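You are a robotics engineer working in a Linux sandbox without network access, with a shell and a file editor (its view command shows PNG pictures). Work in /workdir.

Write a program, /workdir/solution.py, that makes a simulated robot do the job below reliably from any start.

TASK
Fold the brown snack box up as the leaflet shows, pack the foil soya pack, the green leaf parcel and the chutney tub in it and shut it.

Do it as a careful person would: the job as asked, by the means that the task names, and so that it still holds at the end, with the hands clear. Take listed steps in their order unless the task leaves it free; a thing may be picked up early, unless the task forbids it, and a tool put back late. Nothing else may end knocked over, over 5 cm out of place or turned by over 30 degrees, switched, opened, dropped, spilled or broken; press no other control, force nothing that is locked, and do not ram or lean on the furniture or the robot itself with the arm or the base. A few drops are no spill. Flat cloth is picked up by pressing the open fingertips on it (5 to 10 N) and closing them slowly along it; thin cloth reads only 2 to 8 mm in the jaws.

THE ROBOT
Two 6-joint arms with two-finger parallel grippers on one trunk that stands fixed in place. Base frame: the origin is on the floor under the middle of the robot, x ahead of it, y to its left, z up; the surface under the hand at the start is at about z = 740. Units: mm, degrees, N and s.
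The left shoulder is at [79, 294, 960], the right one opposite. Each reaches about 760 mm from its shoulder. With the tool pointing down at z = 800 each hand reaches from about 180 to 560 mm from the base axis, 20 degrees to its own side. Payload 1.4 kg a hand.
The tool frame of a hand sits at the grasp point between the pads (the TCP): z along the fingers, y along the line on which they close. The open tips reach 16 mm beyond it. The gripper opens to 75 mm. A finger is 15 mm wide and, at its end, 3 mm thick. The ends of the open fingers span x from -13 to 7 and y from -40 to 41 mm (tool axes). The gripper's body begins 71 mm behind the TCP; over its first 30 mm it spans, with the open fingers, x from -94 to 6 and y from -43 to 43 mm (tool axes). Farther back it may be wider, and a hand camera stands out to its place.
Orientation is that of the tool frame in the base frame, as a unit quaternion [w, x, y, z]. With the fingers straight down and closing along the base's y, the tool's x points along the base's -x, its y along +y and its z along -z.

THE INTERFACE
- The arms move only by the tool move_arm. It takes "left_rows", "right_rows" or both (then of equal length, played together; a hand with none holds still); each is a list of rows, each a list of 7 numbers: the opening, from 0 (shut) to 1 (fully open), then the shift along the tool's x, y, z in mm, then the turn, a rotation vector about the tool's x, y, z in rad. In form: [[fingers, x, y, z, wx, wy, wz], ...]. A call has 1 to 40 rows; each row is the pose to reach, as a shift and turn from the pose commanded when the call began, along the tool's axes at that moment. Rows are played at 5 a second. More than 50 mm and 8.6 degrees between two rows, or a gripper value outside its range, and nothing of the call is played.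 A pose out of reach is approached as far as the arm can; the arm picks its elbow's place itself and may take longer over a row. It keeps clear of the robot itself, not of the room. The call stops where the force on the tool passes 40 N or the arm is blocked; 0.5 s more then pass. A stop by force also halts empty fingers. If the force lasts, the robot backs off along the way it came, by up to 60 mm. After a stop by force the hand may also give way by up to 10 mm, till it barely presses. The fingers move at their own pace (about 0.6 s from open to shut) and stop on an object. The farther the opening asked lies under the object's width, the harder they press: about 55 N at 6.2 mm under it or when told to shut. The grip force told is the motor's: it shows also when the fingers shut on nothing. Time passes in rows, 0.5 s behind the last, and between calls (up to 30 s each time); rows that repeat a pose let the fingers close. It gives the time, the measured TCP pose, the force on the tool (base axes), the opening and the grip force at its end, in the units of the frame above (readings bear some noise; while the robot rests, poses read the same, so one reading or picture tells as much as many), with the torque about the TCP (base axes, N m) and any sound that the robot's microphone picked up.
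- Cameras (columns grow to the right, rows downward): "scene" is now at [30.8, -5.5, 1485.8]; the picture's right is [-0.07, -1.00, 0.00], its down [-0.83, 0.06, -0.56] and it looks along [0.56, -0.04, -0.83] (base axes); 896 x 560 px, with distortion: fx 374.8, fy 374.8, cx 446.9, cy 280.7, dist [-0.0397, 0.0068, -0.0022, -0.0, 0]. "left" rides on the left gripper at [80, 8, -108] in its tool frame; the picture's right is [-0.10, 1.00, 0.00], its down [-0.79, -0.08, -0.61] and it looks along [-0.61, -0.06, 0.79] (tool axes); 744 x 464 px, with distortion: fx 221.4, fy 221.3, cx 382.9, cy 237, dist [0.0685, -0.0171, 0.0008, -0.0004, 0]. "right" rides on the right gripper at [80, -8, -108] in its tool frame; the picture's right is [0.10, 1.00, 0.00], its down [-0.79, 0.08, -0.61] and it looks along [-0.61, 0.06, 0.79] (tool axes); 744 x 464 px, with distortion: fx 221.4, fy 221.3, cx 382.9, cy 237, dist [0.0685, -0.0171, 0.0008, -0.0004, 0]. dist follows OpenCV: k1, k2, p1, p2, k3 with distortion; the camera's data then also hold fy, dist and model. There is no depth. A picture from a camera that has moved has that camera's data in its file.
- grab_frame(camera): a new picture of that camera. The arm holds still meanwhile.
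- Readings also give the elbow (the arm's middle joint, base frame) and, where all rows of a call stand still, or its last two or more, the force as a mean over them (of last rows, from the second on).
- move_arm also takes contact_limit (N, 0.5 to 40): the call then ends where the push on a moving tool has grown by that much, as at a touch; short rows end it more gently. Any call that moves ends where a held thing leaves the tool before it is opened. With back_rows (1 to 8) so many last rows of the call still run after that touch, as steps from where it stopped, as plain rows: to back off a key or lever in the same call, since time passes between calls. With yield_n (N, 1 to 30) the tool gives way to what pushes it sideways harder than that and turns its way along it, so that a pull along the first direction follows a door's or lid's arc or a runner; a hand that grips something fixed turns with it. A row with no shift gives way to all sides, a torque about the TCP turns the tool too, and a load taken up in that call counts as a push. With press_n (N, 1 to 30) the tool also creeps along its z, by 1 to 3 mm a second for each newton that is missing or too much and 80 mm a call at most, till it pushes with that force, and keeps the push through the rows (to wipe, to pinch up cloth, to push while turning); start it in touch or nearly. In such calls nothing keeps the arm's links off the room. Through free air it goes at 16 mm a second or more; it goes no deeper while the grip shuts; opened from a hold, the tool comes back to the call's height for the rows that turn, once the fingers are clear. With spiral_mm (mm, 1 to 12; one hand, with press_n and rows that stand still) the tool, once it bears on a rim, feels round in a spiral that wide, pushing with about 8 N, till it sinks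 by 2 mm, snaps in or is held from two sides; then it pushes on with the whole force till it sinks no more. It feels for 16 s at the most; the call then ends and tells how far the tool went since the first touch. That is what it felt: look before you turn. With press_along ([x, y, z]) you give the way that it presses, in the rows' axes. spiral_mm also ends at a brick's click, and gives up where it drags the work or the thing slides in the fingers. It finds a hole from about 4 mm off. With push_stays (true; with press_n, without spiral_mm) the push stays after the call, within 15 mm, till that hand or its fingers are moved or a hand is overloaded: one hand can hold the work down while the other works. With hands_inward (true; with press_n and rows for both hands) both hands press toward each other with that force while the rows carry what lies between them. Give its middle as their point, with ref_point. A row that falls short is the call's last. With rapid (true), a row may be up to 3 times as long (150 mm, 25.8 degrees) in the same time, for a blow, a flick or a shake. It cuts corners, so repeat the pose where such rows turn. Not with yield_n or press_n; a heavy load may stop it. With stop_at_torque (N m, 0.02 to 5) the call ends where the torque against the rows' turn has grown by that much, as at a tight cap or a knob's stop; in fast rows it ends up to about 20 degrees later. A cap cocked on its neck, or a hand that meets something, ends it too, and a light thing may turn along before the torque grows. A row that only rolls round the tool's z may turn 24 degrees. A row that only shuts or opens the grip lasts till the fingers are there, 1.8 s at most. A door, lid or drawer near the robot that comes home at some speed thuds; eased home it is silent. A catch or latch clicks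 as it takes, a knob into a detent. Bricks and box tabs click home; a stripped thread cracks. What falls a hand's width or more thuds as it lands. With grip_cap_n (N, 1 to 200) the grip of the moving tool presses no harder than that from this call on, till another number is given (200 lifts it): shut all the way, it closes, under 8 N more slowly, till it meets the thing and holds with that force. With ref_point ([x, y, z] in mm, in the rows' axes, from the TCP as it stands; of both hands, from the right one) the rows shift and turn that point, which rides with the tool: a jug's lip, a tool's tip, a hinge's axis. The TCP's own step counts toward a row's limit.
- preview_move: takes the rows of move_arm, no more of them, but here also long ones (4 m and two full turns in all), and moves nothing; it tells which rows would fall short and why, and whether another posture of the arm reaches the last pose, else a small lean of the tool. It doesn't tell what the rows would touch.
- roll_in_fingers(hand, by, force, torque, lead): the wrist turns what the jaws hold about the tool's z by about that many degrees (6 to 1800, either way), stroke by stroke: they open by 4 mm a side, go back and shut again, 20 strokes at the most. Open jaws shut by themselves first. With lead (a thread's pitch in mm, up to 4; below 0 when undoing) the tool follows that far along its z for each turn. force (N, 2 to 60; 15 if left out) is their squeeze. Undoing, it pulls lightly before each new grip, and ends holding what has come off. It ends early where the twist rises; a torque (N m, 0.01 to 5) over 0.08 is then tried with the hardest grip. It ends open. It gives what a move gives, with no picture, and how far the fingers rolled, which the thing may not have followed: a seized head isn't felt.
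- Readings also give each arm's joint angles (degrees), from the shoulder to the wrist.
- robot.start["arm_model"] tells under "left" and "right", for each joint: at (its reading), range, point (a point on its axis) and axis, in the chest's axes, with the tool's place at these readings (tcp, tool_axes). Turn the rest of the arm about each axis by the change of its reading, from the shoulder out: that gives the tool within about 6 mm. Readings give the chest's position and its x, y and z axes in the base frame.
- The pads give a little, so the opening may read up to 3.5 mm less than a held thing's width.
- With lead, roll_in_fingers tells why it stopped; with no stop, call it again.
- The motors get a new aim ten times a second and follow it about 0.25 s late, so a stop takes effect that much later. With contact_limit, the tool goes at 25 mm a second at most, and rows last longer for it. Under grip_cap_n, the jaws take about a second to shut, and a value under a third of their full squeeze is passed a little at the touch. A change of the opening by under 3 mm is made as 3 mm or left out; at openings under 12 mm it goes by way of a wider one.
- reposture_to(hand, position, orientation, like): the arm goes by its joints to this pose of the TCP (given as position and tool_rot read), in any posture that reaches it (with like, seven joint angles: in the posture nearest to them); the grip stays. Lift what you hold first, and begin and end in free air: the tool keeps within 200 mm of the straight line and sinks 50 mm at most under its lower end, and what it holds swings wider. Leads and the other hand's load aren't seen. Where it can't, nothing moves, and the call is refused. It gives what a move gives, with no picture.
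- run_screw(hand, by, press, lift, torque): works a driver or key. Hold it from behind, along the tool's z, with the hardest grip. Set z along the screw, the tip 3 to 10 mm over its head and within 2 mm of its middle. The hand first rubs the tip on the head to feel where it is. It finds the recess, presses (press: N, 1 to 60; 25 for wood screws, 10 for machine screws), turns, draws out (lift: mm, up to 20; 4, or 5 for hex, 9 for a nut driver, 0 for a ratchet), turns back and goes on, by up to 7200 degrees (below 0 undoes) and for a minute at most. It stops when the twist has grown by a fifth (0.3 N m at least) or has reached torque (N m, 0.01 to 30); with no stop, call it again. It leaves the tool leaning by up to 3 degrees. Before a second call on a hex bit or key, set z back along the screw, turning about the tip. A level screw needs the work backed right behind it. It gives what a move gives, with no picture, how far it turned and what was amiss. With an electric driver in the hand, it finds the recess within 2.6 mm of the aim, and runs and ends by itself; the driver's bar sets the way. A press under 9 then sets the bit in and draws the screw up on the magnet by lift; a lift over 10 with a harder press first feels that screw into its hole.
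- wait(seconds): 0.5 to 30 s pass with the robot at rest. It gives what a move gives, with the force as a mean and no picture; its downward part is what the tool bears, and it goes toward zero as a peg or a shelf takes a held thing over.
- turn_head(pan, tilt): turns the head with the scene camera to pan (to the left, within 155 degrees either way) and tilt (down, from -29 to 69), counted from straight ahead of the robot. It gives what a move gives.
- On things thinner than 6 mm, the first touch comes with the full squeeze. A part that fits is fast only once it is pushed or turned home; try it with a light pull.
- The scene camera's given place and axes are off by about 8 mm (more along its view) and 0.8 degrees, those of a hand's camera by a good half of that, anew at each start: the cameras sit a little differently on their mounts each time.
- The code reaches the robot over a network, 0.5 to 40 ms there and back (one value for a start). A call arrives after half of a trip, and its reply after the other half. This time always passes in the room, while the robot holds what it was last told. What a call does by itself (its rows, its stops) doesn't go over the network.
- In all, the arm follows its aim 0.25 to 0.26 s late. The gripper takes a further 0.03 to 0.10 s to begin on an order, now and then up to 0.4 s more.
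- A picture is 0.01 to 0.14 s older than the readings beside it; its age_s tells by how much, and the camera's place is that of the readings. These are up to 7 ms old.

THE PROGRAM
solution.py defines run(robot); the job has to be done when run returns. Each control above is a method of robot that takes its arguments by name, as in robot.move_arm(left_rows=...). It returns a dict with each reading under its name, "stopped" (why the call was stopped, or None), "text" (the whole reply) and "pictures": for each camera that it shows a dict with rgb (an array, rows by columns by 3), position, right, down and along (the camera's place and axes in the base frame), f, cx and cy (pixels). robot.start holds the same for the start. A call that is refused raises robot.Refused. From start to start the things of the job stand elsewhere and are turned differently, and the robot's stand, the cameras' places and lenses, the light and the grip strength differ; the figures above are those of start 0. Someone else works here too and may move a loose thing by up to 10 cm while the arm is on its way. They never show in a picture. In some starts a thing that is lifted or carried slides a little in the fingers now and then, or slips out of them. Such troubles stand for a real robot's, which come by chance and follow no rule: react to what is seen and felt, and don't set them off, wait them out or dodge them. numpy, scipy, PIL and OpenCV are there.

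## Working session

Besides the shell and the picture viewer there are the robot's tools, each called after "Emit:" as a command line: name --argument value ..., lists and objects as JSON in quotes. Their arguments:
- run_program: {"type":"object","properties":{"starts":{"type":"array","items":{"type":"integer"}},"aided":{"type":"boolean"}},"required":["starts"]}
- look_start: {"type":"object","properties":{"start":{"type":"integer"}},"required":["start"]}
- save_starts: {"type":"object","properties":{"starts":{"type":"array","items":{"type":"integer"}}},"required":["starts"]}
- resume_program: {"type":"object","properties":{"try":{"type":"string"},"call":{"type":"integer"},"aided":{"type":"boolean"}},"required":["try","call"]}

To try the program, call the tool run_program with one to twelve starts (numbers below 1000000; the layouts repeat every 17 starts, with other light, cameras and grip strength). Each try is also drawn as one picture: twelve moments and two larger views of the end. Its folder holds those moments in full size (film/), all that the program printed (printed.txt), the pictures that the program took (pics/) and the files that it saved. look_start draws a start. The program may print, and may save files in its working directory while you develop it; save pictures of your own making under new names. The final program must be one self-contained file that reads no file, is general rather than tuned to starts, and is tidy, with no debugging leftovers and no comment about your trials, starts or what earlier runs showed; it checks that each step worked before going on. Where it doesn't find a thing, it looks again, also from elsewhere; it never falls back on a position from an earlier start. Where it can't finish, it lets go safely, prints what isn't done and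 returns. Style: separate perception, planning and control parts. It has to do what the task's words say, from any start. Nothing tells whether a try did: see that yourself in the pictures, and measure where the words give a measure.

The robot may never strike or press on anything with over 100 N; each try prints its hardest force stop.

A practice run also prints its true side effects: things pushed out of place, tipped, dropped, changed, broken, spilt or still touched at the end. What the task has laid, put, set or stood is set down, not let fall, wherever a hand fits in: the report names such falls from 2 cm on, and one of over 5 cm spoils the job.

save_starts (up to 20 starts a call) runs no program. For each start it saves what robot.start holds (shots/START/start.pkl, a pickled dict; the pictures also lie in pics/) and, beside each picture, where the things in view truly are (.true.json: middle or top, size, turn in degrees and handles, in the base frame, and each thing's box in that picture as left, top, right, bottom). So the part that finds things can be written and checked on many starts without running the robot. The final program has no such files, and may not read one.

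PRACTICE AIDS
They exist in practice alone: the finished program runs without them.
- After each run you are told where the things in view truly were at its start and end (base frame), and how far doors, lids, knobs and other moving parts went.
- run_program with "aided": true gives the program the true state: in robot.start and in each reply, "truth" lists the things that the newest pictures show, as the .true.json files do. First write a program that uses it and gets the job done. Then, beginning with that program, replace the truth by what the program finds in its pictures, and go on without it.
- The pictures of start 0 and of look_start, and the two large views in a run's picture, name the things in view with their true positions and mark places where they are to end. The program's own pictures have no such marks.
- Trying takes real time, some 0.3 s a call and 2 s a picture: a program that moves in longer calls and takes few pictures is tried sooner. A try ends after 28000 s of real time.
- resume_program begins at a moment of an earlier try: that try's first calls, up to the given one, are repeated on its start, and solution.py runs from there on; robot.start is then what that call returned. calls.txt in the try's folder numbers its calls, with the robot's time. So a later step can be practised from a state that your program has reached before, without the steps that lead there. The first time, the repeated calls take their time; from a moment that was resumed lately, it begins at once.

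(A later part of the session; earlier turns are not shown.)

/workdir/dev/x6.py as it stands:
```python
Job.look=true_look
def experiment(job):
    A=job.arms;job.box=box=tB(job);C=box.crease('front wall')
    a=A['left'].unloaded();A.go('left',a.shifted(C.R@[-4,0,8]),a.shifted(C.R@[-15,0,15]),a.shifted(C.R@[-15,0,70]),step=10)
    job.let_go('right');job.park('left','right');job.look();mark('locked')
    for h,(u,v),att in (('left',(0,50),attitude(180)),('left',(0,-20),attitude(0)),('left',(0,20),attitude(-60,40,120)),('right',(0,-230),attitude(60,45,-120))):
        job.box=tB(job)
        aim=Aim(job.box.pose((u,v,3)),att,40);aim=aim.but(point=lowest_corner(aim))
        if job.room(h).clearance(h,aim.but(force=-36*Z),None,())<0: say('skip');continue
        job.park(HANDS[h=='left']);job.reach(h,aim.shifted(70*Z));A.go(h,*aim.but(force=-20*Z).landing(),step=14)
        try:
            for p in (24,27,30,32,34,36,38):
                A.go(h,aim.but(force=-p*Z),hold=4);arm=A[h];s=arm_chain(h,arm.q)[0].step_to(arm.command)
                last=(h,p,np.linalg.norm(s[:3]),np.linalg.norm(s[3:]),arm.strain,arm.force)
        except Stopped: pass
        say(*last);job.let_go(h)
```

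```bash
cd /workdir; wc -l src/*.py dev/dbg.py dev/x8.py dev/x9.py dev/x6.py; cat src/a_geometry.py
```

```text
  254 src/a_geometry.py
  195 src/b_perception.py
  245 src/c_planning.py
  183 src/d_control.py
  273 src/e_job.py
   72 dev/dbg.py
   38 dev/x8.py
   22 dev/x9.py
   16 dev/x6.py
 1298 total
"""Fold a snack box from its flat blank, pack three items in it and shut it.

The file has five parts: geometry (poses, the arms, the box), perception, planning, control and
the job itself. Units are mm, degrees and N.
"""
import re
from contextlib import suppress

import cv2
import numpy as np
from scipy.ndimage import map_coordinates
from scipy.spatial.transform import Rotation

# ======================================================================================
# Geometry: poses, arm kinematics and the model of the box
# ======================================================================================

X, Y, Z = np.eye(3)
HANDS = ("left", "right")
SIDE = {"left": 1, "right": -1}
TABLE_Z = 740.0
JAW_SPAN = 75.0
TIP_LENGTH = 16.0


class Failed(Exception):
    """A step of the job could not be done."""


def unit(vectors):
    vectors = np.asarray(vectors, float)
    return vectors / (np.linalg.norm(vectors, axis=-1, keepdims=True) + 1e-12)


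def sin(degrees):
    return np.sin(np.radians(degrees))


def cos(degrees):
    return np.cos(np.radians(degrees))


def atan2(y, x):
    return np.degrees(np.arctan2(y, x))


def wrap(degrees, period=360):
    return (degrees + period / 2) % period - period / 2


def rotation(axis, degrees=1.0):
    return cv2.Rodrigues(np.radians(np.asarray(axis, float) * degrees))[0]


class Pose:
    """A rigid transform. Calling it maps points; `@` composes."""

    def __init__(self, p=(0, 0, 0), R=None):
        self.p = np.array(p, float)
        self.R = np.eye(3) if R is None else R

    def __call__(self, points):
        return np.asarray(points, float) @ self.R.T + self.p

    def __matmul__(self, other):
        return Pose(self(other.p), self.R @ other.R)

    def inverse(self):
        return Pose(-self.R.T @ self.p, self.R.T)

    def shifted(self, shift):
        return Pose(self.p + shift, self.R)

    def nudged(self, step):
        """This pose after a shift and a turn along its own axes."""
        return self @ Pose(step[:3], rotation(step[3:]))

    def step_to(self, other):
        turn = Rotation.from_matrix(self.R.T @ other.R).as_rotvec()
        return np.r_[self.R.T @ (other.p - self.p), np.degrees(turn)]

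    @property
    def yaw(self):
        return atan2(self.R[1, 0], self.R[0, 0])


def on_table(x, y, yaw):
    return Pose((x, y, TABLE_Z), rotation(Z, yaw))


def turn_about(point, axis, degrees):
    R = rotation(axis, degrees)
    return Pose(point - R @ np.asarray(point, float), R)


# ---- the arms ----

JOINT_RANGE = np.array([[-148, 173], [-88, 118], [2, 175], [-88, 88], [2, 178], [-118, 118]])
JOINT_STIFFNESS = np.array([80, 80, 80, 10, 10, 10.0])  # N m / rad
UPPER_ARM, FOREARM, WRIST_LINK, ELBOW_BEND = 264.0, 252.2, 74.0, 13.77
WRIST_IN_TOOL = np.array([-44.0, 0.0, -166.3])


def arm_root(hand):
    return np.array([60.0, 300.0 * SIDE[hand], 960.0])


def arm_chain(hand, q):
    """The tool's pose, and a point on and the direction of each joint's axis."""
    side = SIDE[hand]
    radial = np.array([cos(q[0]), -side * sin(q[0]), 0])
    lateral = np.array([-radial[1], radial[0], 0])

    def link(pitch):
        return radial * sin(pitch) + Z * cos(pitch)

    root = arm_root(hand)
    shoulder = root + 20 * radial
    elbow = shoulder + UPPER_ARM * link(q[1])
    knuckle = elbow + FOREARM * link(q[1] + q[2] - ELBOW_BEND)
    ahead, across = link(q[1:4].sum()), link(q[1:4].sum() + 90)
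    wrist = knuckle + WRIST_LINK * ahead
    R = np.stack([across, lateral, ahead], 1) @ rotation(X, -side * (q[4] - 90)) @ rotation(Z, -side * q[5])
    points = np.array([root, shoulder, elbow, knuckle, wrist, wrist])
    axes = np.array([-side * Z, lateral, lateral, lateral, -side * across, -side * R[:, 2]])
    return Pose(wrist - R @ WRIST_IN_TOOL, R), points, axes


def arm_joints(hand, tool, offsets=0.0):
    """The joint readings for a tool pose, and how far they stay inside the arm's limits."""
    side = SIDE[hand]
    wrist = tool(WRIST_IN_TOOL) - arm_root(hand)
    radial = unit(wrist * [1, 1, 0])
    lateral = np.array([-radial[1], radial[0], 0])
    fingers = tool.R[:, 2]
    pitch = atan2(fingers @ radial, fingers[2]) % 360
    reach = wrist @ radial - WRIST_LINK * sin(pitch) - 20
    height = wrist[2] - WRIST_LINK * cos(pitch)
    slack = UPPER_ARM + FOREARM - np.hypot(reach, height)
    span = np.clip(np.hypot(reach, height), 20, UPPER_ARM + FOREARM - 1e-6)
    at_shoulder = np.degrees(np.arccos((UPPER_ARM**2 + span**2 - FOREARM**2) / (2 * UPPER_ARM * span)))
    at_elbow = np.degrees(np.arccos((UPPER_ARM**2 + FOREARM**2 - span**2) / (2 * UPPER_ARM * FOREARM)))
    shoulder, elbow = 90 - atan2(height, reach) - at_shoulder, ELBOW_BEND + 180 - at_elbow
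    across = tool.R.T @ (radial * cos(pitch) - Z * sin(pitch))
    q = np.array([-side * atan2(radial[1], radial[0]), shoulder, elbow, pitch - shoulder - elbow,
                  90 + side * np.degrees(np.arcsin(np.clip(fingers @ lateral, -1, 1))),
                  side * atan2(across[1], across[0])]) - offsets
    return q, min(np.min(q - JOINT_RANGE[:, 0]), np.min(JOINT_RANGE[:, 1] - q), slack / 2)


def arm_jacobian(hand, q, point):
    """Velocity (m) and spin (rad) of a point of the tool for each radian of each joint."""
    _, points, axes = arm_chain(hand, q)
    return np.hstack([np.cross(axes, (point - points) / 1000), axes]).T


# ---- the box ----
# Its frame lies on the table under the middle of the base: u across the box toward its left side,
# v toward the front wall, z up.

CARD = 3.0
SIDE_U, SIDE_EDGE, EAR_V, EAR_END = 86.7, 139.1, 88.0, 148.1
WALL_V, WALL_TOP_V, INNER_V, INNER_END = 91.5, 144.5, 151.5, 202.5
LID_V, FLAP_V, FLAP_END, WING_U, WING_EDGE = -145.0, -317.5, -361.3, 82.0, 126.7

HALF_OUTLINE = [(30.5, 202.4), (32, 205.4), (62, 205.4), (63.5, 202.4), (80.9, 202.4), (83.7, 151.5),
                (89.5, 148.1), (127.3, 148.1), (137.3, 128), (137.3, 89), (139.1, 88), (139.1, -88), (137.2, -89),
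                (137.2, -128), (127.3, -148.1), (100, -148.1), (90, -149), (98.9, -158.1), (109, -169),
                (119, -184.7), (126.7, -200.3), (126.7, -292.8), (84.1, -309.4), (76.9, -317.4), (65.4, -361.3)]
OUTLINE = np.array(HALF_OUTLINE + [(-u, v) for u, v in HALF_OUTLINE[::-1]], float)


def outline_samples(spacing=4.0):
    """Points along the straight stretches of the blank's outline, with their outward normals."""
    points, normals = [], []
    for a, b in zip(OUTLINE, np.roll(OUTLINE, -1, 0)):
        length, along = np.linalg.norm(b - a), unit(b - a)
        if length > 14:
            for s in np.linspace(3, length - 3, int(length / spacing)):
                points.append([*(a + s * along), 0])
                normals.append([-along[1], along[0], 0])
    return np.array(points), np.array(normals)


class Panel:
    """A flat part of the blank that turns about a crease on its parent."""

    def __init__(self, parent, crease, heading, corners):
        self.parent = parent
        self.crease = Pose((*crease, 0), rotation(Z, heading))  # x leads out along the unfolded panel
        self.corners = np.array([(u, v, CARD / 2) for u, v in corners], float)
        self.length = self.crease.inverse()(self.corners)[:, 0].max()
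        normals = unit(np.cross(np.roll(self.corners, -1, 0) - self.corners, Z))
        self.normals = normals * np.sign(np.sum(normals * (self.corners - self.corners.mean(0)), 1))[:, None]

    def beyond_edge(self, points):
        """How far points of the flat blank lie outside this panel; below 0 inside."""
        return np.max(points @ self.normals.T - np.sum(self.corners * self.normals, 1), -1)


def make_panels():
    def strip(v0, half0, v1, half1):
        return [(half0, v0), (half1, v1), (-half1, v1), (-half0, v0)]

    panels = {
        "base": Panel(None, (0, 0), 0, strip(-WALL_V, SIDE_U, WALL_V, SIDE_U)),
        "front wall": Panel("base", (0, WALL_V), 90, strip(WALL_V, 88, WALL_TOP_V, 88)),
        "wall top": Panel("front wall", (0, WALL_TOP_V), 90, strip(WALL_TOP_V, 84, INNER_V, 84)),
        "inner wall": Panel("wall top", (0, INNER_V), 90, strip(INNER_V, 83.7, INNER_END, 81)),
        "back wall": Panel("base", (0, -WALL_V), -90, strip(-WALL_V, 86.7, LID_V, 86.7)),
        "lid": Panel("back wall", (0, LID_V), -90, strip(LID_V, WING_U, FLAP_V, WING_U)),
        "flap": Panel("lid", (0, FLAP_V), -90, strip(FLAP_V, 77, FLAP_END, 65.4)),
    }
    wing = [(WING_U, -150), (99, -158), (119, -185), (WING_EDGE, -200), (WING_EDGE, -293), (WING_U, -310)]
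    ear = [(89.5, EAR_V), (137.3, EAR_V), (137.3, 128), (127.3, EAR_END), (89.5, EAR_END)]
    for name, sign in (("left", 1), ("right", -1)):
        heading = 90 - 90 * sign
        side = [(SIDE_U, EAR_V), (SIDE_EDGE, EAR_V), (SIDE_EDGE, -EAR_V), (SIDE_U, -EAR_V)]
        panels[name + " side"] = Panel("base", (sign * SIDE_U, 0), heading, np.multiply(side, [sign, 1]))
        panels[name + " wing"] = Panel("lid", (sign * WING_U, -246), heading, np.multiply(wing, [sign, 1]))
        for end, way in (("front", 1), ("back", -1)):
            panels[f"{name} {end} ear"] = Panel(name + " side", (sign * 113.4, way * EAR_V), 90 * way,
                                                np.multiply(ear, [sign, way]))
    return panels


PANELS = make_panels()


class Box:
    """Where the box lies and how far each of its creases is folded."""

    def __init__(self, pose, angles=None):
        self.pose = pose
        self.angles = {**dict.fromkeys(PANELS, 0.0), **(angles or {})}
        self.placements = {"base": pose}

    def folded(self, angles):
        return Box(self.pose, {**self.angles, **angles})

    def placement(self, name):
        """Maps points of the flat blank on this panel to where they are now."""
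        if name not in self.placements:
            panel = PANELS[name]
            fold = turn_about(panel.crease(CARD / 2 * Z), -panel.crease.R[:, 1], self.angles[name])
            self.placements[name] = self.placement(panel.parent) @ fold
        return self.placements[name]

    def crease(self, name, along=0.0):
        """The frame of a panel's crease, fixed to its parent: x outward, y along it, z to the inside."""
        return self.placement(PANELS[name].parent) @ PANELS[name].crease @ Pose(along * Y)

    def corners(self, name):
        return self.placement(name)(PANELS[name].corners)
```

```bash
cd /workdir; cat src/b_perception.py
```

```text
# ======================================================================================
# Perception
# ======================================================================================

class Picture:
    """A camera picture with its lens model and the pose that the robot gives for it."""

    def __init__(self, data):
        self.rgb = np.asarray(data["rgb"])
        self.focal = np.array([data["f"], data.get("fy", data["f"])], float)
        self.centre = np.array([data["cx"], data["cy"]], float)
        self.dist = np.array(data.get("dist", np.zeros(5)), float)
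        axes = np.array([data["right"], data["down"], data["along"]], float).T
        self.given = Pose(data["position"], Rotation.from_matrix(axes).as_matrix())
        self.smooth = cv2.GaussianBlur(self.rgb.astype(np.float32), (0, 0), 0.7)
        red, green = self.smooth[..., 0], self.smooth[..., 1]
        self.warmth = (red - green) / (red + green + 20)  # above 0 on card, below 0 on the table

    def project(self, camera, points):
        """The pixels of points; those that are not in front of the camera land far outside."""
        local = (np.asarray(points, float) - camera.p) @ camera.R
        in_front = local[..., 2] > 0.42 * np.linalg.norm(local, axis=-1)
        depth = np.where(in_front, local[..., 2], np.inf)
        x, y = local[..., 0] / depth, local[..., 1] / depth
        k1, k2, p1, p2, k3 = self.dist
        r2 = x * x + y * y
        scale = 1 + r2 * (k1 + r2 * (k2 + r2 * k3))
        bent = np.stack([x * scale + 2 * p1 * x * y + p2 * (r2 + 2 * x * x),
                         y * scale + p1 * (r2 + 2 * y * y) + 2 * p2 * x * y], -1)
        return np.where(in_front[..., None], bent * self.focal + self.centre, -1000.0)

    def image_normals(self, camera, points, along, outward):
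        """Pixels of edge points, and the directions in the picture that lead out across the edge."""
        pixels = self.project(camera, points)
        tangent = unit(self.project(camera, points + along) - pixels)
        normal = self.project(camera, points + outward) - pixels
        return pixels, unit(normal - tangent * np.sum(normal * tangent, 1, keepdims=True))


def sample(image, pixels, order=1):
    return map_coordinates(image, [pixels[..., 1], pixels[..., 0]], order=order, cval=0)


def robust_fit(residuals, x, prior, scale, rounds=4):
    """Gauss-Newton with Cauchy weights and a zero-mean prior. Gives the fit and its covariance."""
    x = np.array(x, float)
    stiffness = np.diag(1 / np.square(np.asarray(prior, float)))
    for _ in range(rounds):
        r = residuals(x)
        J = np.stack([(residuals(x + step) - r) / 0.01 for step in np.eye(len(x)) * 0.01], 1)
        weighted = J / (1 + (r / scale)**2)[:, None]
        covariance = np.linalg.inv(weighted.T @ J + stiffness)
        x -= covariance @ (weighted.T @ r + stiffness @ x)
    return x, covariance


def card_edges(picture, pixels, normals, reach):
    """Where card gives way to table along each normal, and whether it does."""
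    steps = np.arange(-reach - 3, reach + 3.1, 0.5)
    lines = sample(picture.warmth, pixels[:, None] + normals[:, None] * steps[:, None])
    inner, outer = lines[:, :-12], lines[:, 12:]
    fall = np.where((inner > 0.03) & (outer < -0.04), lines[:, 4:-8] - lines[:, 8:-4], 0)
    rows, best = np.arange(len(pixels)), fall.argmax(1)
    inner, outer = inner[rows, best, None], outer[rows, best, None]
    cover = np.clip((lines[rows[:, None], best[:, None] + np.arange(13)] - outer) / (inner - outer + 1e-9), 0, 1)
    offset = steps[best] + (cover.sum(1) - 0.5) / 2
    return pixels + normals * offset[:, None], fall[rows, best] > 0.04


def locate_camera(picture, guess, prior=(20, 20, 20, 6, 6, 6), reaches=(26, 16, 8, 4, 3, 2)):
    """A camera's pose in the frame of the flat blank and its covariance, or None."""
    points, outward = outline_samples()
    points[:, 2] = CARD * (np.sum((guess.p - points) * outward, 1) < 0)
    x = np.zeros(6)
    for reach in reaches:
        pixels, normals = picture.image_normals(guess.nudged(x), points, np.cross(Z, outward), outward)
        edges, found = card_edges(picture, pixels, normals, reach)
        if found.sum() < 60:
            return None

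        def misses(x):
            return np.sum((picture.project(guess.nudged(x), points[found]) - edges[found]) * normals[found], 1)

        x, covariance = robust_fit(misses, x, prior, 0.3 + reach / 8)
    if np.mean(np.abs(misses(x)) < 1) < 0.75:
        return None
    return guess.nudged(x), covariance


def locate_mount(pictures, guess):
    """A hand camera's true pose in its tool frame, from the outline of the open fingers."""
    corners = np.array([(6, 56.6, -35), (6, 44.6, -4), (6, 42.1, 15), (7.6, 38.3, 16), (7.6, 39.7, 16),
                        (7.6, 37.5, 16), (-5.7, 37.5, 16), (-31.2, 37.5, -20)]) - [1.5, 0, 0.8]
    points, along = [], []
    for side in (1, -1):
        finger = corners * [1, side, 1]
        for a, b, count in ((0, 1, 8), (1, 2, 8), (4, 3, 3), (5, 6, 5), (6, 7, 12)):
            points += [finger[a] + t * (finger[b] - finger[a]) for t in np.linspace(0.2, 0.8, count)]
            along += [side * unit(finger[b] - finger[a])] * count
    points, along = np.array(points), np.array(along)
    picture = pictures[0]
    brightness = np.mean([p.smooth.max(2) for p in pictures], 0)
    x = np.zeros(6)
    for reach in (22, 14, 8, 4, 3):
        pixels = picture.project(guess.nudged(x), points)
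        normals = unit(picture.project(guess.nudged(x), points + along) - pixels)[:, ::-1] * [-1, 1]
        steps = np.arange(-reach, reach + 0.1, 0.25)
        lines = sample(brightness, pixels[:, None] + normals[:, None] * steps[:, None], order=3)
        edges = pixels + normals * steps[np.gradient(lines, axis=1).argmax(1), None]
        x, _ = robust_fit(lambda x: 2 * np.sum((picture.project(guess.nudged(x), points) - edges) * normals, 1),
                          x, [5, 5, 5, 0.4, 0.4, 0.4], reach / 2)
    return guess.nudged(x)


class ArmCalibration:
    """Tells where a tool truly is from where its motors read it.

    The model has an offset for each joint, an error of the arm's root, give under the arm's own
    weight and a correction of the camera's mount. It is fitted to views of the flat blank.
    """

    PRIOR = np.r_[[2.5] * 6, 16, 10, 2, 0.4, 1.0, 1.0, 0.7, 6.0, [1.2] * 3, [0.2] * 3]
    SCATTER = np.diag(np.square([0.7, 0.7, 0.7, 0.15, 0.15, 0.15]))

    def __init__(self, hand):
        self.hand = hand
        self.params = np.zeros(len(self.PRIOR))
        self.mount = None
        self.views = []

    def sag(self, q, params):
        tool, points, axes = arm_chain(self.hand, q)
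        return -np.cross(axes, tool([-25, 0, -100]) - points)[:, 2] / 1000 * np.repeat(params[12:14], 3)

    def true_pose(self, q, params=None):
        params = self.params if params is None else params
        tool = arm_chain(self.hand, q + params[:6] + self.sag(q, params))[0]
        root = Pose(arm_root(self.hand))
        return root.nudged(params[6:12]) @ root.inverse() @ tool

    def unbent_joints(self, tool):
        """The readings for a true pose of the tool if the arm had no weight, and their margin."""
        root = Pose(arm_root(self.hand))
        return arm_joints(self.hand, root @ root.nudged(self.params[6:12]).inverse() @ tool, self.params[:6])

    def joints_for(self, tool):
        """The readings at which the tool is truly at this pose."""
        q = self.unbent_joints(tool)[0]
        return q - self.sag(q, self.params)

    def camera(self, q, params=None):
        params = self.params if params is None else params
        return self.true_pose(q, params) @ self.mount.nudged(params[14:])

    def add_view(self, q, camera, covariance):
        whitening = np.linalg.inv(np.linalg.cholesky(0.25 * covariance + self.SCATTER))
        self.views.append((q, camera, whitening))

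        def misses(params):
            return np.concatenate([w @ seen.step_to(self.camera(at, params)) for at, seen, w in self.views])

        for scale in (100, 3):
            self.params, _ = robust_fit(misses, self.params, self.PRIOR, scale, rounds=1)


MAP_STEP = 4.0
MAP_X, MAP_Y = np.arange(40, 900, MAP_STEP), np.arange(-800, 640, MAP_STEP)
MAP_POINTS = np.stack(np.meshgrid(MAP_X, MAP_Y, [TABLE_Z], indexing="ij"), -1)[:, :, 0]


def map_cells(points):
    """Rows and columns of points in the map of the table."""
    return (np.asarray(points, float)[..., :2] - [MAP_X[0], MAP_Y[0]]) / MAP_STEP


def match_blank(picture, camera):
    """The rough pose of the flat blank, by matching its shape to a view from above; or None."""
    pixels = picture.project(camera, MAP_POINTS)
    warmth, lit = sample(picture.warmth, pixels), sample(picture.smooth.max(2), pixels) > 45
    card = ((warmth > 0.055) & (warmth < 0.25) & lit).astype(np.float32)
    table = ((warmth < -0.04) & lit).astype(np.float32)
    radius, best = 104, (0.5, None)
    for yaw in range(-180, 180, 3):
        corners = on_table(0, 0, yaw)(np.c_[OUTLINE, np.zeros(len(OUTLINE))])[:, 1::-1] / MAP_STEP + radius
        shape = cv2.fillPoly(np.zeros((2 * radius + 1,) * 2, np.float32), [np.round(corners).astype(np.int32)], 1)
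        rim = cv2.dilate(shape, np.ones((11, 11))) - shape
        inside = cv2.filter2D(card - table, -1, shape / shape.sum(), borderType=cv2.BORDER_CONSTANT)
        around = cv2.filter2D(table - card, -1, rim / rim.sum(), borderType=cv2.BORDER_CONSTANT)
        score = (inside + around) / 2
        row, column = np.unravel_index(score.argmax(), score.shape)
        if score.max() > best[0]:
            best = (score.max(), on_table(MAP_X[row], MAP_Y[column], yaw))
    return best[1]
```

```bash
cd /workdir; cat src/c_planning.py
```

```text
# ======================================================================================
# Planning
# ======================================================================================

FINGERS_DOWN = np.diag([-1.0, 1.0, -1.0])
TIP = np.array([0.0, 0.0, TIP_LENGTH])


def attitude(yaw, lean=0.0, toward=0.0):
    """Fingers down, turned by yaw, with the wrist leaning toward a compass direction.

    At yaw 0 the jaws close along y, the camera is on the -x side and the gripper's body on +x.
    """
    return rotation([-sin(toward), cos(toward), 0], lean) @ rotation(Z, yaw) @ FINGERS_DOWN


class Aim:
    """Where a point of the tool is to be, how the tool stands, its opening and what it exerts there."""

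    def __init__(self, place, R, opening=0.0, force=(0, 0, 0), point=TIP, moment=(0, 0, 0)):
        self.place, self.R, self.opening = np.array(place, float), R, opening
        self.force, self.point, self.moment = np.array(force, float), np.array(point, float), np.array(moment, float)

    @property
    def tool(self):
        return Pose(self.place - self.R @ self.point, self.R)

    def but(self, **changes):
        return Aim(**{**vars(self), **changes})

    def shifted(self, shift, **changes):
        return self.but(place=self.place + shift, **changes)

    def relaxed(self, **changes):
        return self.but(force=(0, 0, 0), moment=(0, 0, 0), **changes)

    def backed(self, distance, **changes):
        return self.relaxed().shifted(-distance * self.R[:, 2], **changes)

    def landing(self):
        """The aims that set the tool down gently and then put this aim's load on."""
        return [self.relaxed().shifted(height * Z) for height in (8, 4, 1.5, 0)] + [self]

    def within(self, frame):
        """This aim, given in a frame, as seen from outside that frame."""
        return Aim(frame(self.place), frame.R @ self.R, self.opening, frame.R @ self.force, self.point,
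                   frame.R @ self.moment)

    def toward(self, other, share):
        turn = Pose(R=self.R).step_to(Pose(R=other.R))[3:]
        start = self.tool(other.point)
        return Aim(start + share * (other.place - start), self.R @ rotation(turn, share), other.opening,
                   self.force + share * (other.force - self.force), other.point,
                   self.moment + share * (other.moment - self.moment))


def lowest_corner(aim):
    """The corner of the fingers' ends that comes down first."""
    return TIP - np.clip(aim.R[2] * 12, -1, 1) * [6, aim.opening / 2 + 2, 0]


def parking(hand):
    return Aim((230, 430 * SIDE[hand], 964), attitude(25 * SIDE[hand]), JAW_SPAN)


def ball_row(start, end, count):
    return np.linspace(np.array(start, float), np.array(end, float), count)


FINGER_BALLS = np.vstack([ball_row([0, 1.5, 12, 4], [-8, 15, -58, 15], 7),
                          ball_row([-20, 4, -10, 5], [-75, 12, -60, 14], 5), [[-42, 14, -58, 15]]])
BODY_BALLS = np.vstack([[[x, y, -86, 19] for x in (-12, -44, -76) for y in (-26, 0, 26)],
                        ball_row([-44, 0, -120, 34], [-44, 0, -180, 34], 3),
                        ball_row([0, 0, -125, 10], [70, 0, -120, 10], 4), [[88, 0, -118, 27]]])
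FINGERS = 2 * len(FINGER_BALLS)


def arm_balls(hand, aim):
    """Balls (centre and radius) that cover the fingers, the gripper, its camera and the arm."""
    tool = aim.tool
    finger = FINGER_BALLS + [0, aim.opening / 2, 0, 0]
    balls = np.vstack([finger, finger * [1, -1, 1, 1], BODY_BALLS])
    balls[:, :3] = tool(balls[:, :3])
    _, (_, shoulder, elbow, knuckle, wrist, _), axes = arm_chain(hand, arm_joints(hand, tool)[0])
    hump = elbow + 55 * unit(np.cross(knuckle - elbow, axes[1]))
    motor = wrist + 45 * unit(np.cross(wrist - knuckle, axes[1]))
    return np.vstack([balls, ball_row([*knuckle, 42], [*motor, 36], 3), ball_row([*hump, 45], [*knuckle, 40], 6),
                      ball_row([*shoulder, 45], [*elbow, 50], 5)])


def load_strain(hand, q, aim):
    """The degrees by which the joints give under an aim's load."""
    levers = arm_jacobian(hand, q, arm_chain(hand, q)[0](aim.point))
    return np.degrees(levers.T @ np.r_[aim.force, aim.moment] / JOINT_STIFFNESS)


def gap_between(first, second):
    return np.min(np.linalg.norm(first[:, None, :3] - second[:, :3], axis=2) - first[:, 3:] - second[:, 3])


def block_gap(balls, pose, half_sizes):
    outside = np.abs(pose.inverse()(balls[:, :3])) - half_sizes
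    return np.min(np.linalg.norm(np.maximum(outside, 0), axis=1) + np.minimum(outside.max(1), 0) - balls[:, 3])


def panel_gap(balls, box, name):
    local = box.placement(name).inverse()(balls[:, :3])
    beside = np.maximum(PANELS[name].beyond_edge(local), 0)
    return np.min(np.hypot(beside, local[:, 2] - CARD / 2) - CARD / 2 - balls[:, 3])


class Room:
    """What an arm has to keep clear of. Clearances are in mm beyond a safe distance."""

    STAND = (Pose((-50, 0, 449)), (200, 700, 449))

    def __init__(self, calibrations, box=None, blocks=(), other_arm=None):
        self.calibrations, self.box, self.blocks, self.other_arm = calibrations, box, list(blocks), other_arm

    def clearance(self, hand, aim, box=None, touching=None):
        """With `touching`, the fingers may be on the table, on flat card and on the named panels."""
        q, margin = self.calibrations[hand].unbent_joints(aim.tool)
        reach = 2 * (margin - 4)
        if reach < -10:
            return reach - 100
        balls = arm_balls(hand, aim)
        body = balls if touching is None else balls[FINGERS:]
        gaps = [reach, block_gap(balls[:-5], *self.STAND) - 18, np.min(body[:, 2] - body[:, 3]) - TABLE_Z - CARD]
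        gaps += [block_gap(balls, *block) for block in self.blocks]
        if aim.force.any():
            command = arm_chain(hand, q + 1.1 * load_strain(hand, q, aim))[0]
            gaps += [3 * arm_joints(hand, command)[1],
                     block_gap(arm_balls(hand, Aim(command(TIP), command.R))[:-5], *self.STAND) - 18]
        if self.other_arm is not None:
            gaps.append(gap_between(balls, self.other_arm) - 25)
        box = box or self.box
        if box is not None:
            gaps += [panel_gap(body if name in (touching or ()) else balls, box, name) for name in PANELS
                     if box.corners(name)[:, 2].max() > TABLE_Z + 8]
        return min(gaps)

    def best(self, options, wanted=12.0):
        """Of (cost, hand, steps, result), the result with the most room for its cost.

        Each step holds the arguments of `clearance` after the hand. Gives None if nothing fits.
        """
        best = (-np.inf, None)
        for cost, hand, steps, result in sorted(options, key=lambda option: option[0]):
            room = wanted
            for step in steps:
                if room < 0 or room - cost <= best[0]:
                    break
                room = min(room, self.clearance(hand, *step))
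            if room >= 0 and room - cost > best[0]:
                best = (room - cost, result)
        return best[1]


def plan_swing(hand, start, end):
    """A path on which all joints turn evenly, lifted where it would sag below a straight line."""
    first, last = arm_joints(hand, start.tool)[0], arm_joints(hand, end.tool)[0]
    count = 2 + int(np.max(np.abs(last - first) / [5, 5, 6, 8, 8, 8]))
    path = []
    for share in np.arange(1, count) / count:
        tool = arm_chain(hand, first + share * (last - first))[0]
        sag = max(0, (1 - share) * start.tool.p[2] + share * end.tool.p[2] - tool.p[2])
        path.append(Aim(tool(TIP) + sag * Z, tool.R, end.opening))
    return path + [end]


def plan_transit(hand, start, end, room):
    """A free path between two aims: direct, or by way of a pose that is higher up or farther out."""
    needed = min(room.clearance(hand, start), room.clearance(hand, end), 15) - 8
    direct = plan_swing(hand, start, end)
    generator, best = np.random.default_rng(0), (-np.inf, None)
    for attempt in range(120):
        path = direct
        if attempt:
            spread = min(1.0, 0.3 + attempt / 30)
            ways = [direct[len(direct) // 2]] if attempt % 2 else [start.relaxed(opening=end.opening), end]
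            ways = [way.shifted(spread * generator.uniform([-60, -90, 0], [110, 90, 130])) for way in ways]
            ways = [way.but(R=rotation(Y, -spread * generator.uniform(0, 30)) @ way.R) for way in ways]
            if min(room.clearance(hand, way) for way in ways) < needed:
                continue
            path = [aim for a, b in zip([start] + ways, ways + [end]) for aim in plan_swing(hand, a, b)]
        gap = np.inf
        for aim in path:
            gap = min(gap, room.clearance(hand, aim))
            if gap <= best[0]:
                break
        if gap >= needed:
            return path
        if gap > best[0]:
            best = (gap, path)
    if best[0] < min(needed, 0) - 4:
        raise Failed(f"there is no free way for the {hand} hand")
    return best[1]


class Grip:
    """A way for a hand to stand across a crease: jaws closing across it, wrist tilted along it."""

    def __init__(self, hand, name, yaw, tilt, along):
        self.hand, self.name, self.yaw, self.tilt, self.along = hand, name, yaw, tilt, along
        self.inner = np.sign(yaw)  # the side of the tool on which the inner finger is
        self.cost = abs(wrap(tilt, 90)) / 6 + abs(along) / 20

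    def aim(self, box, place, angle, opening, force=(0, 0, 0), point=TIP, moment=0.0):
        """An aim in the crease's frame, with the jaws' faces parallel to a panel at `angle`."""
        R = rotation(Y, 90 - angle) @ rotation(X, self.tilt) @ attitude(self.yaw)
        return Aim((place[0], 0, place[1]), R, opening, force, point, -moment * Y).within(box.crease(self.name, self.along))

    def tip(self, offset=0.0):
        """The lowest corner of the fingers' ends, `offset` toward the inner finger."""
        return np.array([6.0 * np.sign(self.tilt * self.yaw), self.inner * offset, TIP_LENGTH])

    def pinch(self, box, angle, radius, opening=0.0, press=0.0, moment=0.0):
        place = (radius * cos(angle), CARD / 2 + radius * sin(angle))
        return self.aim(box, place, angle, opening, moment=moment).but(force=-press * Z)


def grips(name, hands=HANDS, tilts=(0,), alongs=(0,)):
    return [Grip(hand, name, yaw, tilt, along) for hand in hands for yaw in (90, -90) for tilt in tilts
            for along in alongs]


def plan_views(hand, blank, count, allowed):
    """Varied poses from which a hand's camera sees much of the flat blank's outline."""
    outline = blank(outline_samples(12.0)[0])
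    generator, views = np.random.default_rng(0), []
    for _ in range(4000):
        place = generator.uniform([250, -330, 810], [580, 330, 900])
        aim = Aim(place, attitude(*generator.uniform([-170, 0, 0], [170, 50, 360])), JAW_SPAN)
        q, margin = arm_joints(hand, aim.tool)
        sight = unit(aim.tool.inverse()(outline) - [80, 0, -108])
        seen = (sight @ [-0.61, 0, 0.79] > 0.62) & (sight @ [0.79, 0, 0.61] > -0.1) & (sight[:, 0] < 0.08)
        if margin > 12 and seen.mean() > 0.5 and np.linalg.norm(place - blank([0, -40, 0])) < 330 and allowed(hand, aim):
            views.append((q, aim))
    chosen = views[:1]
    while len(chosen) < min(count, len(views)):
        chosen.append(max(views, key=lambda view: min(np.linalg.norm((view[0] - q) * [3, 1, 1, 1, 1.5, 0.5])
                                                      for q, _ in chosen)))
    return [aim for _, aim in sorted(chosen, key=lambda view: -view[0][5])]
```

```bash
cd /workdir; cat src/d_control.py
```

```text
# ======================================================================================
# Control
# ======================================================================================

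class Stopped(Failed):
    """A move ended before its last row."""


class Slipped(Stopped):
    """A move ended because what was held left the fingers."""


def read_pose(reply, hand):
    w, x, y, z = reply[hand + "_tool_rot"]
    return Pose(reply[hand + "_position"], Rotation.from_quat([x, y, z, w]).as_matrix())


class Arm:
    """Turns aims into commands for one soft arm, allowing for its calibration, friction and load."""

    GIVE = np.array([0.06, 0.06, 0.06, 0.1, 0.1, 0.1])  # bending that the motors do not read

    def __init__(self, hand, reply):
        self.hand = hand
        self.calibration = ArmCalibration(hand)
        self.command = read_pose(reply, hand)
        self.friction = np.array([0.2, 0.6, 0.5, 0.35, 0.35, 0.3])  # degrees by which each joint trails
        self.drift, self.trim = np.zeros(6), np.zeros(3)
        self.read(reply)
        self.aim = Aim(self.command(TIP), self.command.R, self.width)

    def read(self, reply):
        self.q = arm_joints(self.hand, read_pose(reply, self.hand))[0]
        self.width = float(reply[self.hand + "_gripper_width"])
        self.force = np.array(reply[self.hand + "_ft_force"], float)

    @property
    def strain(self):
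        """How far each joint is held back from its command by something other than friction."""
        strain = arm_joints(self.hand, self.command)[0] - self.q
        return strain - np.clip(strain, -self.friction, self.friction)

    @property
    def pose(self):
        return self.calibration.true_pose(self.q - self.GIVE * self.strain)

    def push(self, point=TIP):
        """The force that the tool exerts at a point of its own, from the strain of the joints."""
        weights = 1 / (self.friction * JOINT_STIFFNESS)
        levers = arm_jacobian(self.hand, self.q, arm_chain(self.hand, self.q)[0](point))[:3].T
        torques = np.radians(self.strain) * JOINT_STIFFNESS
        return np.linalg.lstsq(levers * weights[:, None], torques * weights, rcond=None)[0]

    def commands(self, path):
        """The poses to command so that the tool follows a path of aims."""
        poses, before = [], self.calibration.joints_for(self.aim.tool)
        for aim in path:
            q = self.calibration.joints_for(aim.tool)
            self.drift = np.clip(self.drift + (q - before) / 0.3, -1, 1)
            strain = load_strain(self.hand, q, aim)
            poses.append(arm_chain(self.hand, q + strain * (1 + self.GIVE) + self.drift * self.friction)[0].shifted(self.trim))
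            before, self.aim = q, aim
        return poses

    def rows(self, commands):
        steps = [(opening, self.command.step_to(pose)) for pose, opening in commands]
        self.command = commands[-1][0]
        return [[float(np.clip(opening / JAW_SPAN, 0, 1)), *step[:3].tolist(), *np.radians(step[3:]).tolist()]
                for opening, step in steps]

    def miss(self):
        """The shift that would bring the aimed point of the tool to its place."""
        return self.aim.place - self.pose(self.aim.point)

    def unloaded(self):
        """The aim that leaves the tool where it is, exerting nothing."""
        self.aim, self.trim = self.aim.shifted(self.trim), np.zeros(3)
        return self.aim.relaxed(place=self.pose(self.aim.point), R=self.pose.R)

    def rest_where_it_is(self):
        self.drift, self.trim = np.zeros(6), np.zeros(3)
        self.aim = Aim(self.pose(TIP), self.pose.R, self.aim.opening)

    def learn_friction(self):
        """After a move through free air, the joints trail by their friction alone."""
        trail = arm_joints(self.hand, self.command)[0] - self.q
        self.friction = np.clip(self.friction + 0.15 * self.drift * (trail - self.drift * self.friction), 0.1, 1.5)


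class Arms:
    """Moves both arms through aims."""

    def __init__(self, robot):
        self.robot = robot
        self.arm = {hand: Arm(hand, robot.start) for hand in HANDS}
        self.heard = []

    def __getitem__(self, hand):
        return self.arm[hand]

    def note(self, reply):
        for arm in self.arm.values():
            arm.read(reply)
        self.heard += [str(value) for key, value in reply.items() if "sound" in key or "heard" in key]
        return reply

    def jump(self, hand, aim):
        """Go by the joints through free air; this also sets the command anew."""
        arm = self[hand]
        arm.trim = np.zeros(3)
        pose = arm_chain(hand, arm.calibration.joints_for(aim.tool))[0]
        x, y, z, w = Rotation.from_matrix(pose.R).as_quat().tolist()
        self.note(self.robot.reposture_to(hand=hand, position=pose.p.tolist(), orientation=[w, x, y, z]))
        arm.command, arm.aim = pose, aim.but(opening=arm.aim.opening)

    def play(self, paths, carrying=False, **options):
        """Play paths of aims. Card that shifts in the jaws ends a call; unless `carrying`, the rest follows."""
        todo = [dict(zip(paths, step)) for step in zip(*(
            zip(self[hand].commands(path), [aim.opening for aim in path]) for hand, path in paths.items()))]
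        interruptions = 0
        while todo:
            todo = self.in_short_rows(todo)
            rows = {hand + "_rows": self[hand].rows([step[hand] for step in todo[:40]]) for hand in todo[0]}
            reply = self.note(self.robot.move_arm(**rows, **options))
            trouble = reply["stopped"] or next((key for key in reply if "out of reach" in key), None)
            if not trouble:
                todo = todo[40:]
                continue
            loaded = {hand: (arm.command, arm.aim.opening) for hand, arm in self.arm.items() if arm.aim.force.any()}
            for hand, arm in self.arm.items():  # a stop takes the load off both arms
                arm.command = read_pose(reply, hand)
            slipped, row = "left the tool" in trouble, re.search(r"row (\d+)", trouble)
            interruptions += 1
            if carrying or not slipped or interruptions > 4:
                for arm in self.arm.values():
                    arm.rest_where_it_is()
                raise (Slipped if slipped else Stopped)(trouble)
            todo = [{**loaded, **step} for step in todo[min(int(row[1]) if row else 40, len(todo)) - 1:]]

    def in_short_rows(self, steps):
        """Steps (a pose and an opening for each hand), split where one would be too long for a row."""
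        rows, before = [], {hand: (self[hand].command, None) for hand in steps[0]}
        for step in steps:
            changes = {hand: before[hand][0].step_to(pose) for hand, (pose, _) in step.items()}
            parts = 1 + int(max(max(np.linalg.norm(c[:3]) / 47, np.linalg.norm(c[3:]) / 8.2) for c in changes.values()))
            rows += [{hand: (before[hand][0].nudged(changes[hand] * (part + 1) / parts), step[hand][1]) for hand in step}
                     for part in range(parts)]
            before = step
        return rows

    def move(self, routes, step=25.0, turn=6.0, hold=0, **options):
        """Lead each hand through its list of aims; the hands reach their n-th aims together."""
        paths = {hand: [self[hand].aim] for hand in routes}
        for leg in zip(*routes.values()):
            pairs = [(paths[hand][-1], aim) for hand, aim in zip(routes, leg)]
            count = 1
            for start, end in pairs:
                change = start.tool.step_to(end.tool)
                load = np.linalg.norm((end.force - start.force) / [2.5, 2.5, 6])
                count = max(count, np.linalg.norm(change[:3]) / step + load, np.linalg.norm(change[3:]) / turn + load)
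            count = int(np.ceil(count))
            for path, (start, end) in zip(paths.values(), pairs):
                path += [start.toward(end, (k + 1) / count) for k in range(count)]
        self.play({hand: path[1:] + path[-1:] * hold for hand, path in paths.items()}, **options)

    def go(self, hand, *aims, **options):
        self.move({hand: aims}, **options)

    def settle(self, *hands, along=np.eye(3), tolerance=1.5, limit=12):
        """Work off what is left between the aims and the true places, in directions that are free."""
        along = np.atleast_2d(along)
        for _ in range(5):
            misses = {hand: along @ self[hand].miss() for hand in hands}
            if np.max(np.abs(list(misses.values()))) < tolerance:
                break
            for hand, miss in misses.items():
                self[hand].trim = np.clip(self[hand].trim + 0.7 * miss @ along, -limit, limit)
            self.play({hand: [self[hand].aim] for hand in hands})

    def picture(self, camera):
        return Picture(self.robot.grab_frame(camera=camera)["pictures"][camera])
```

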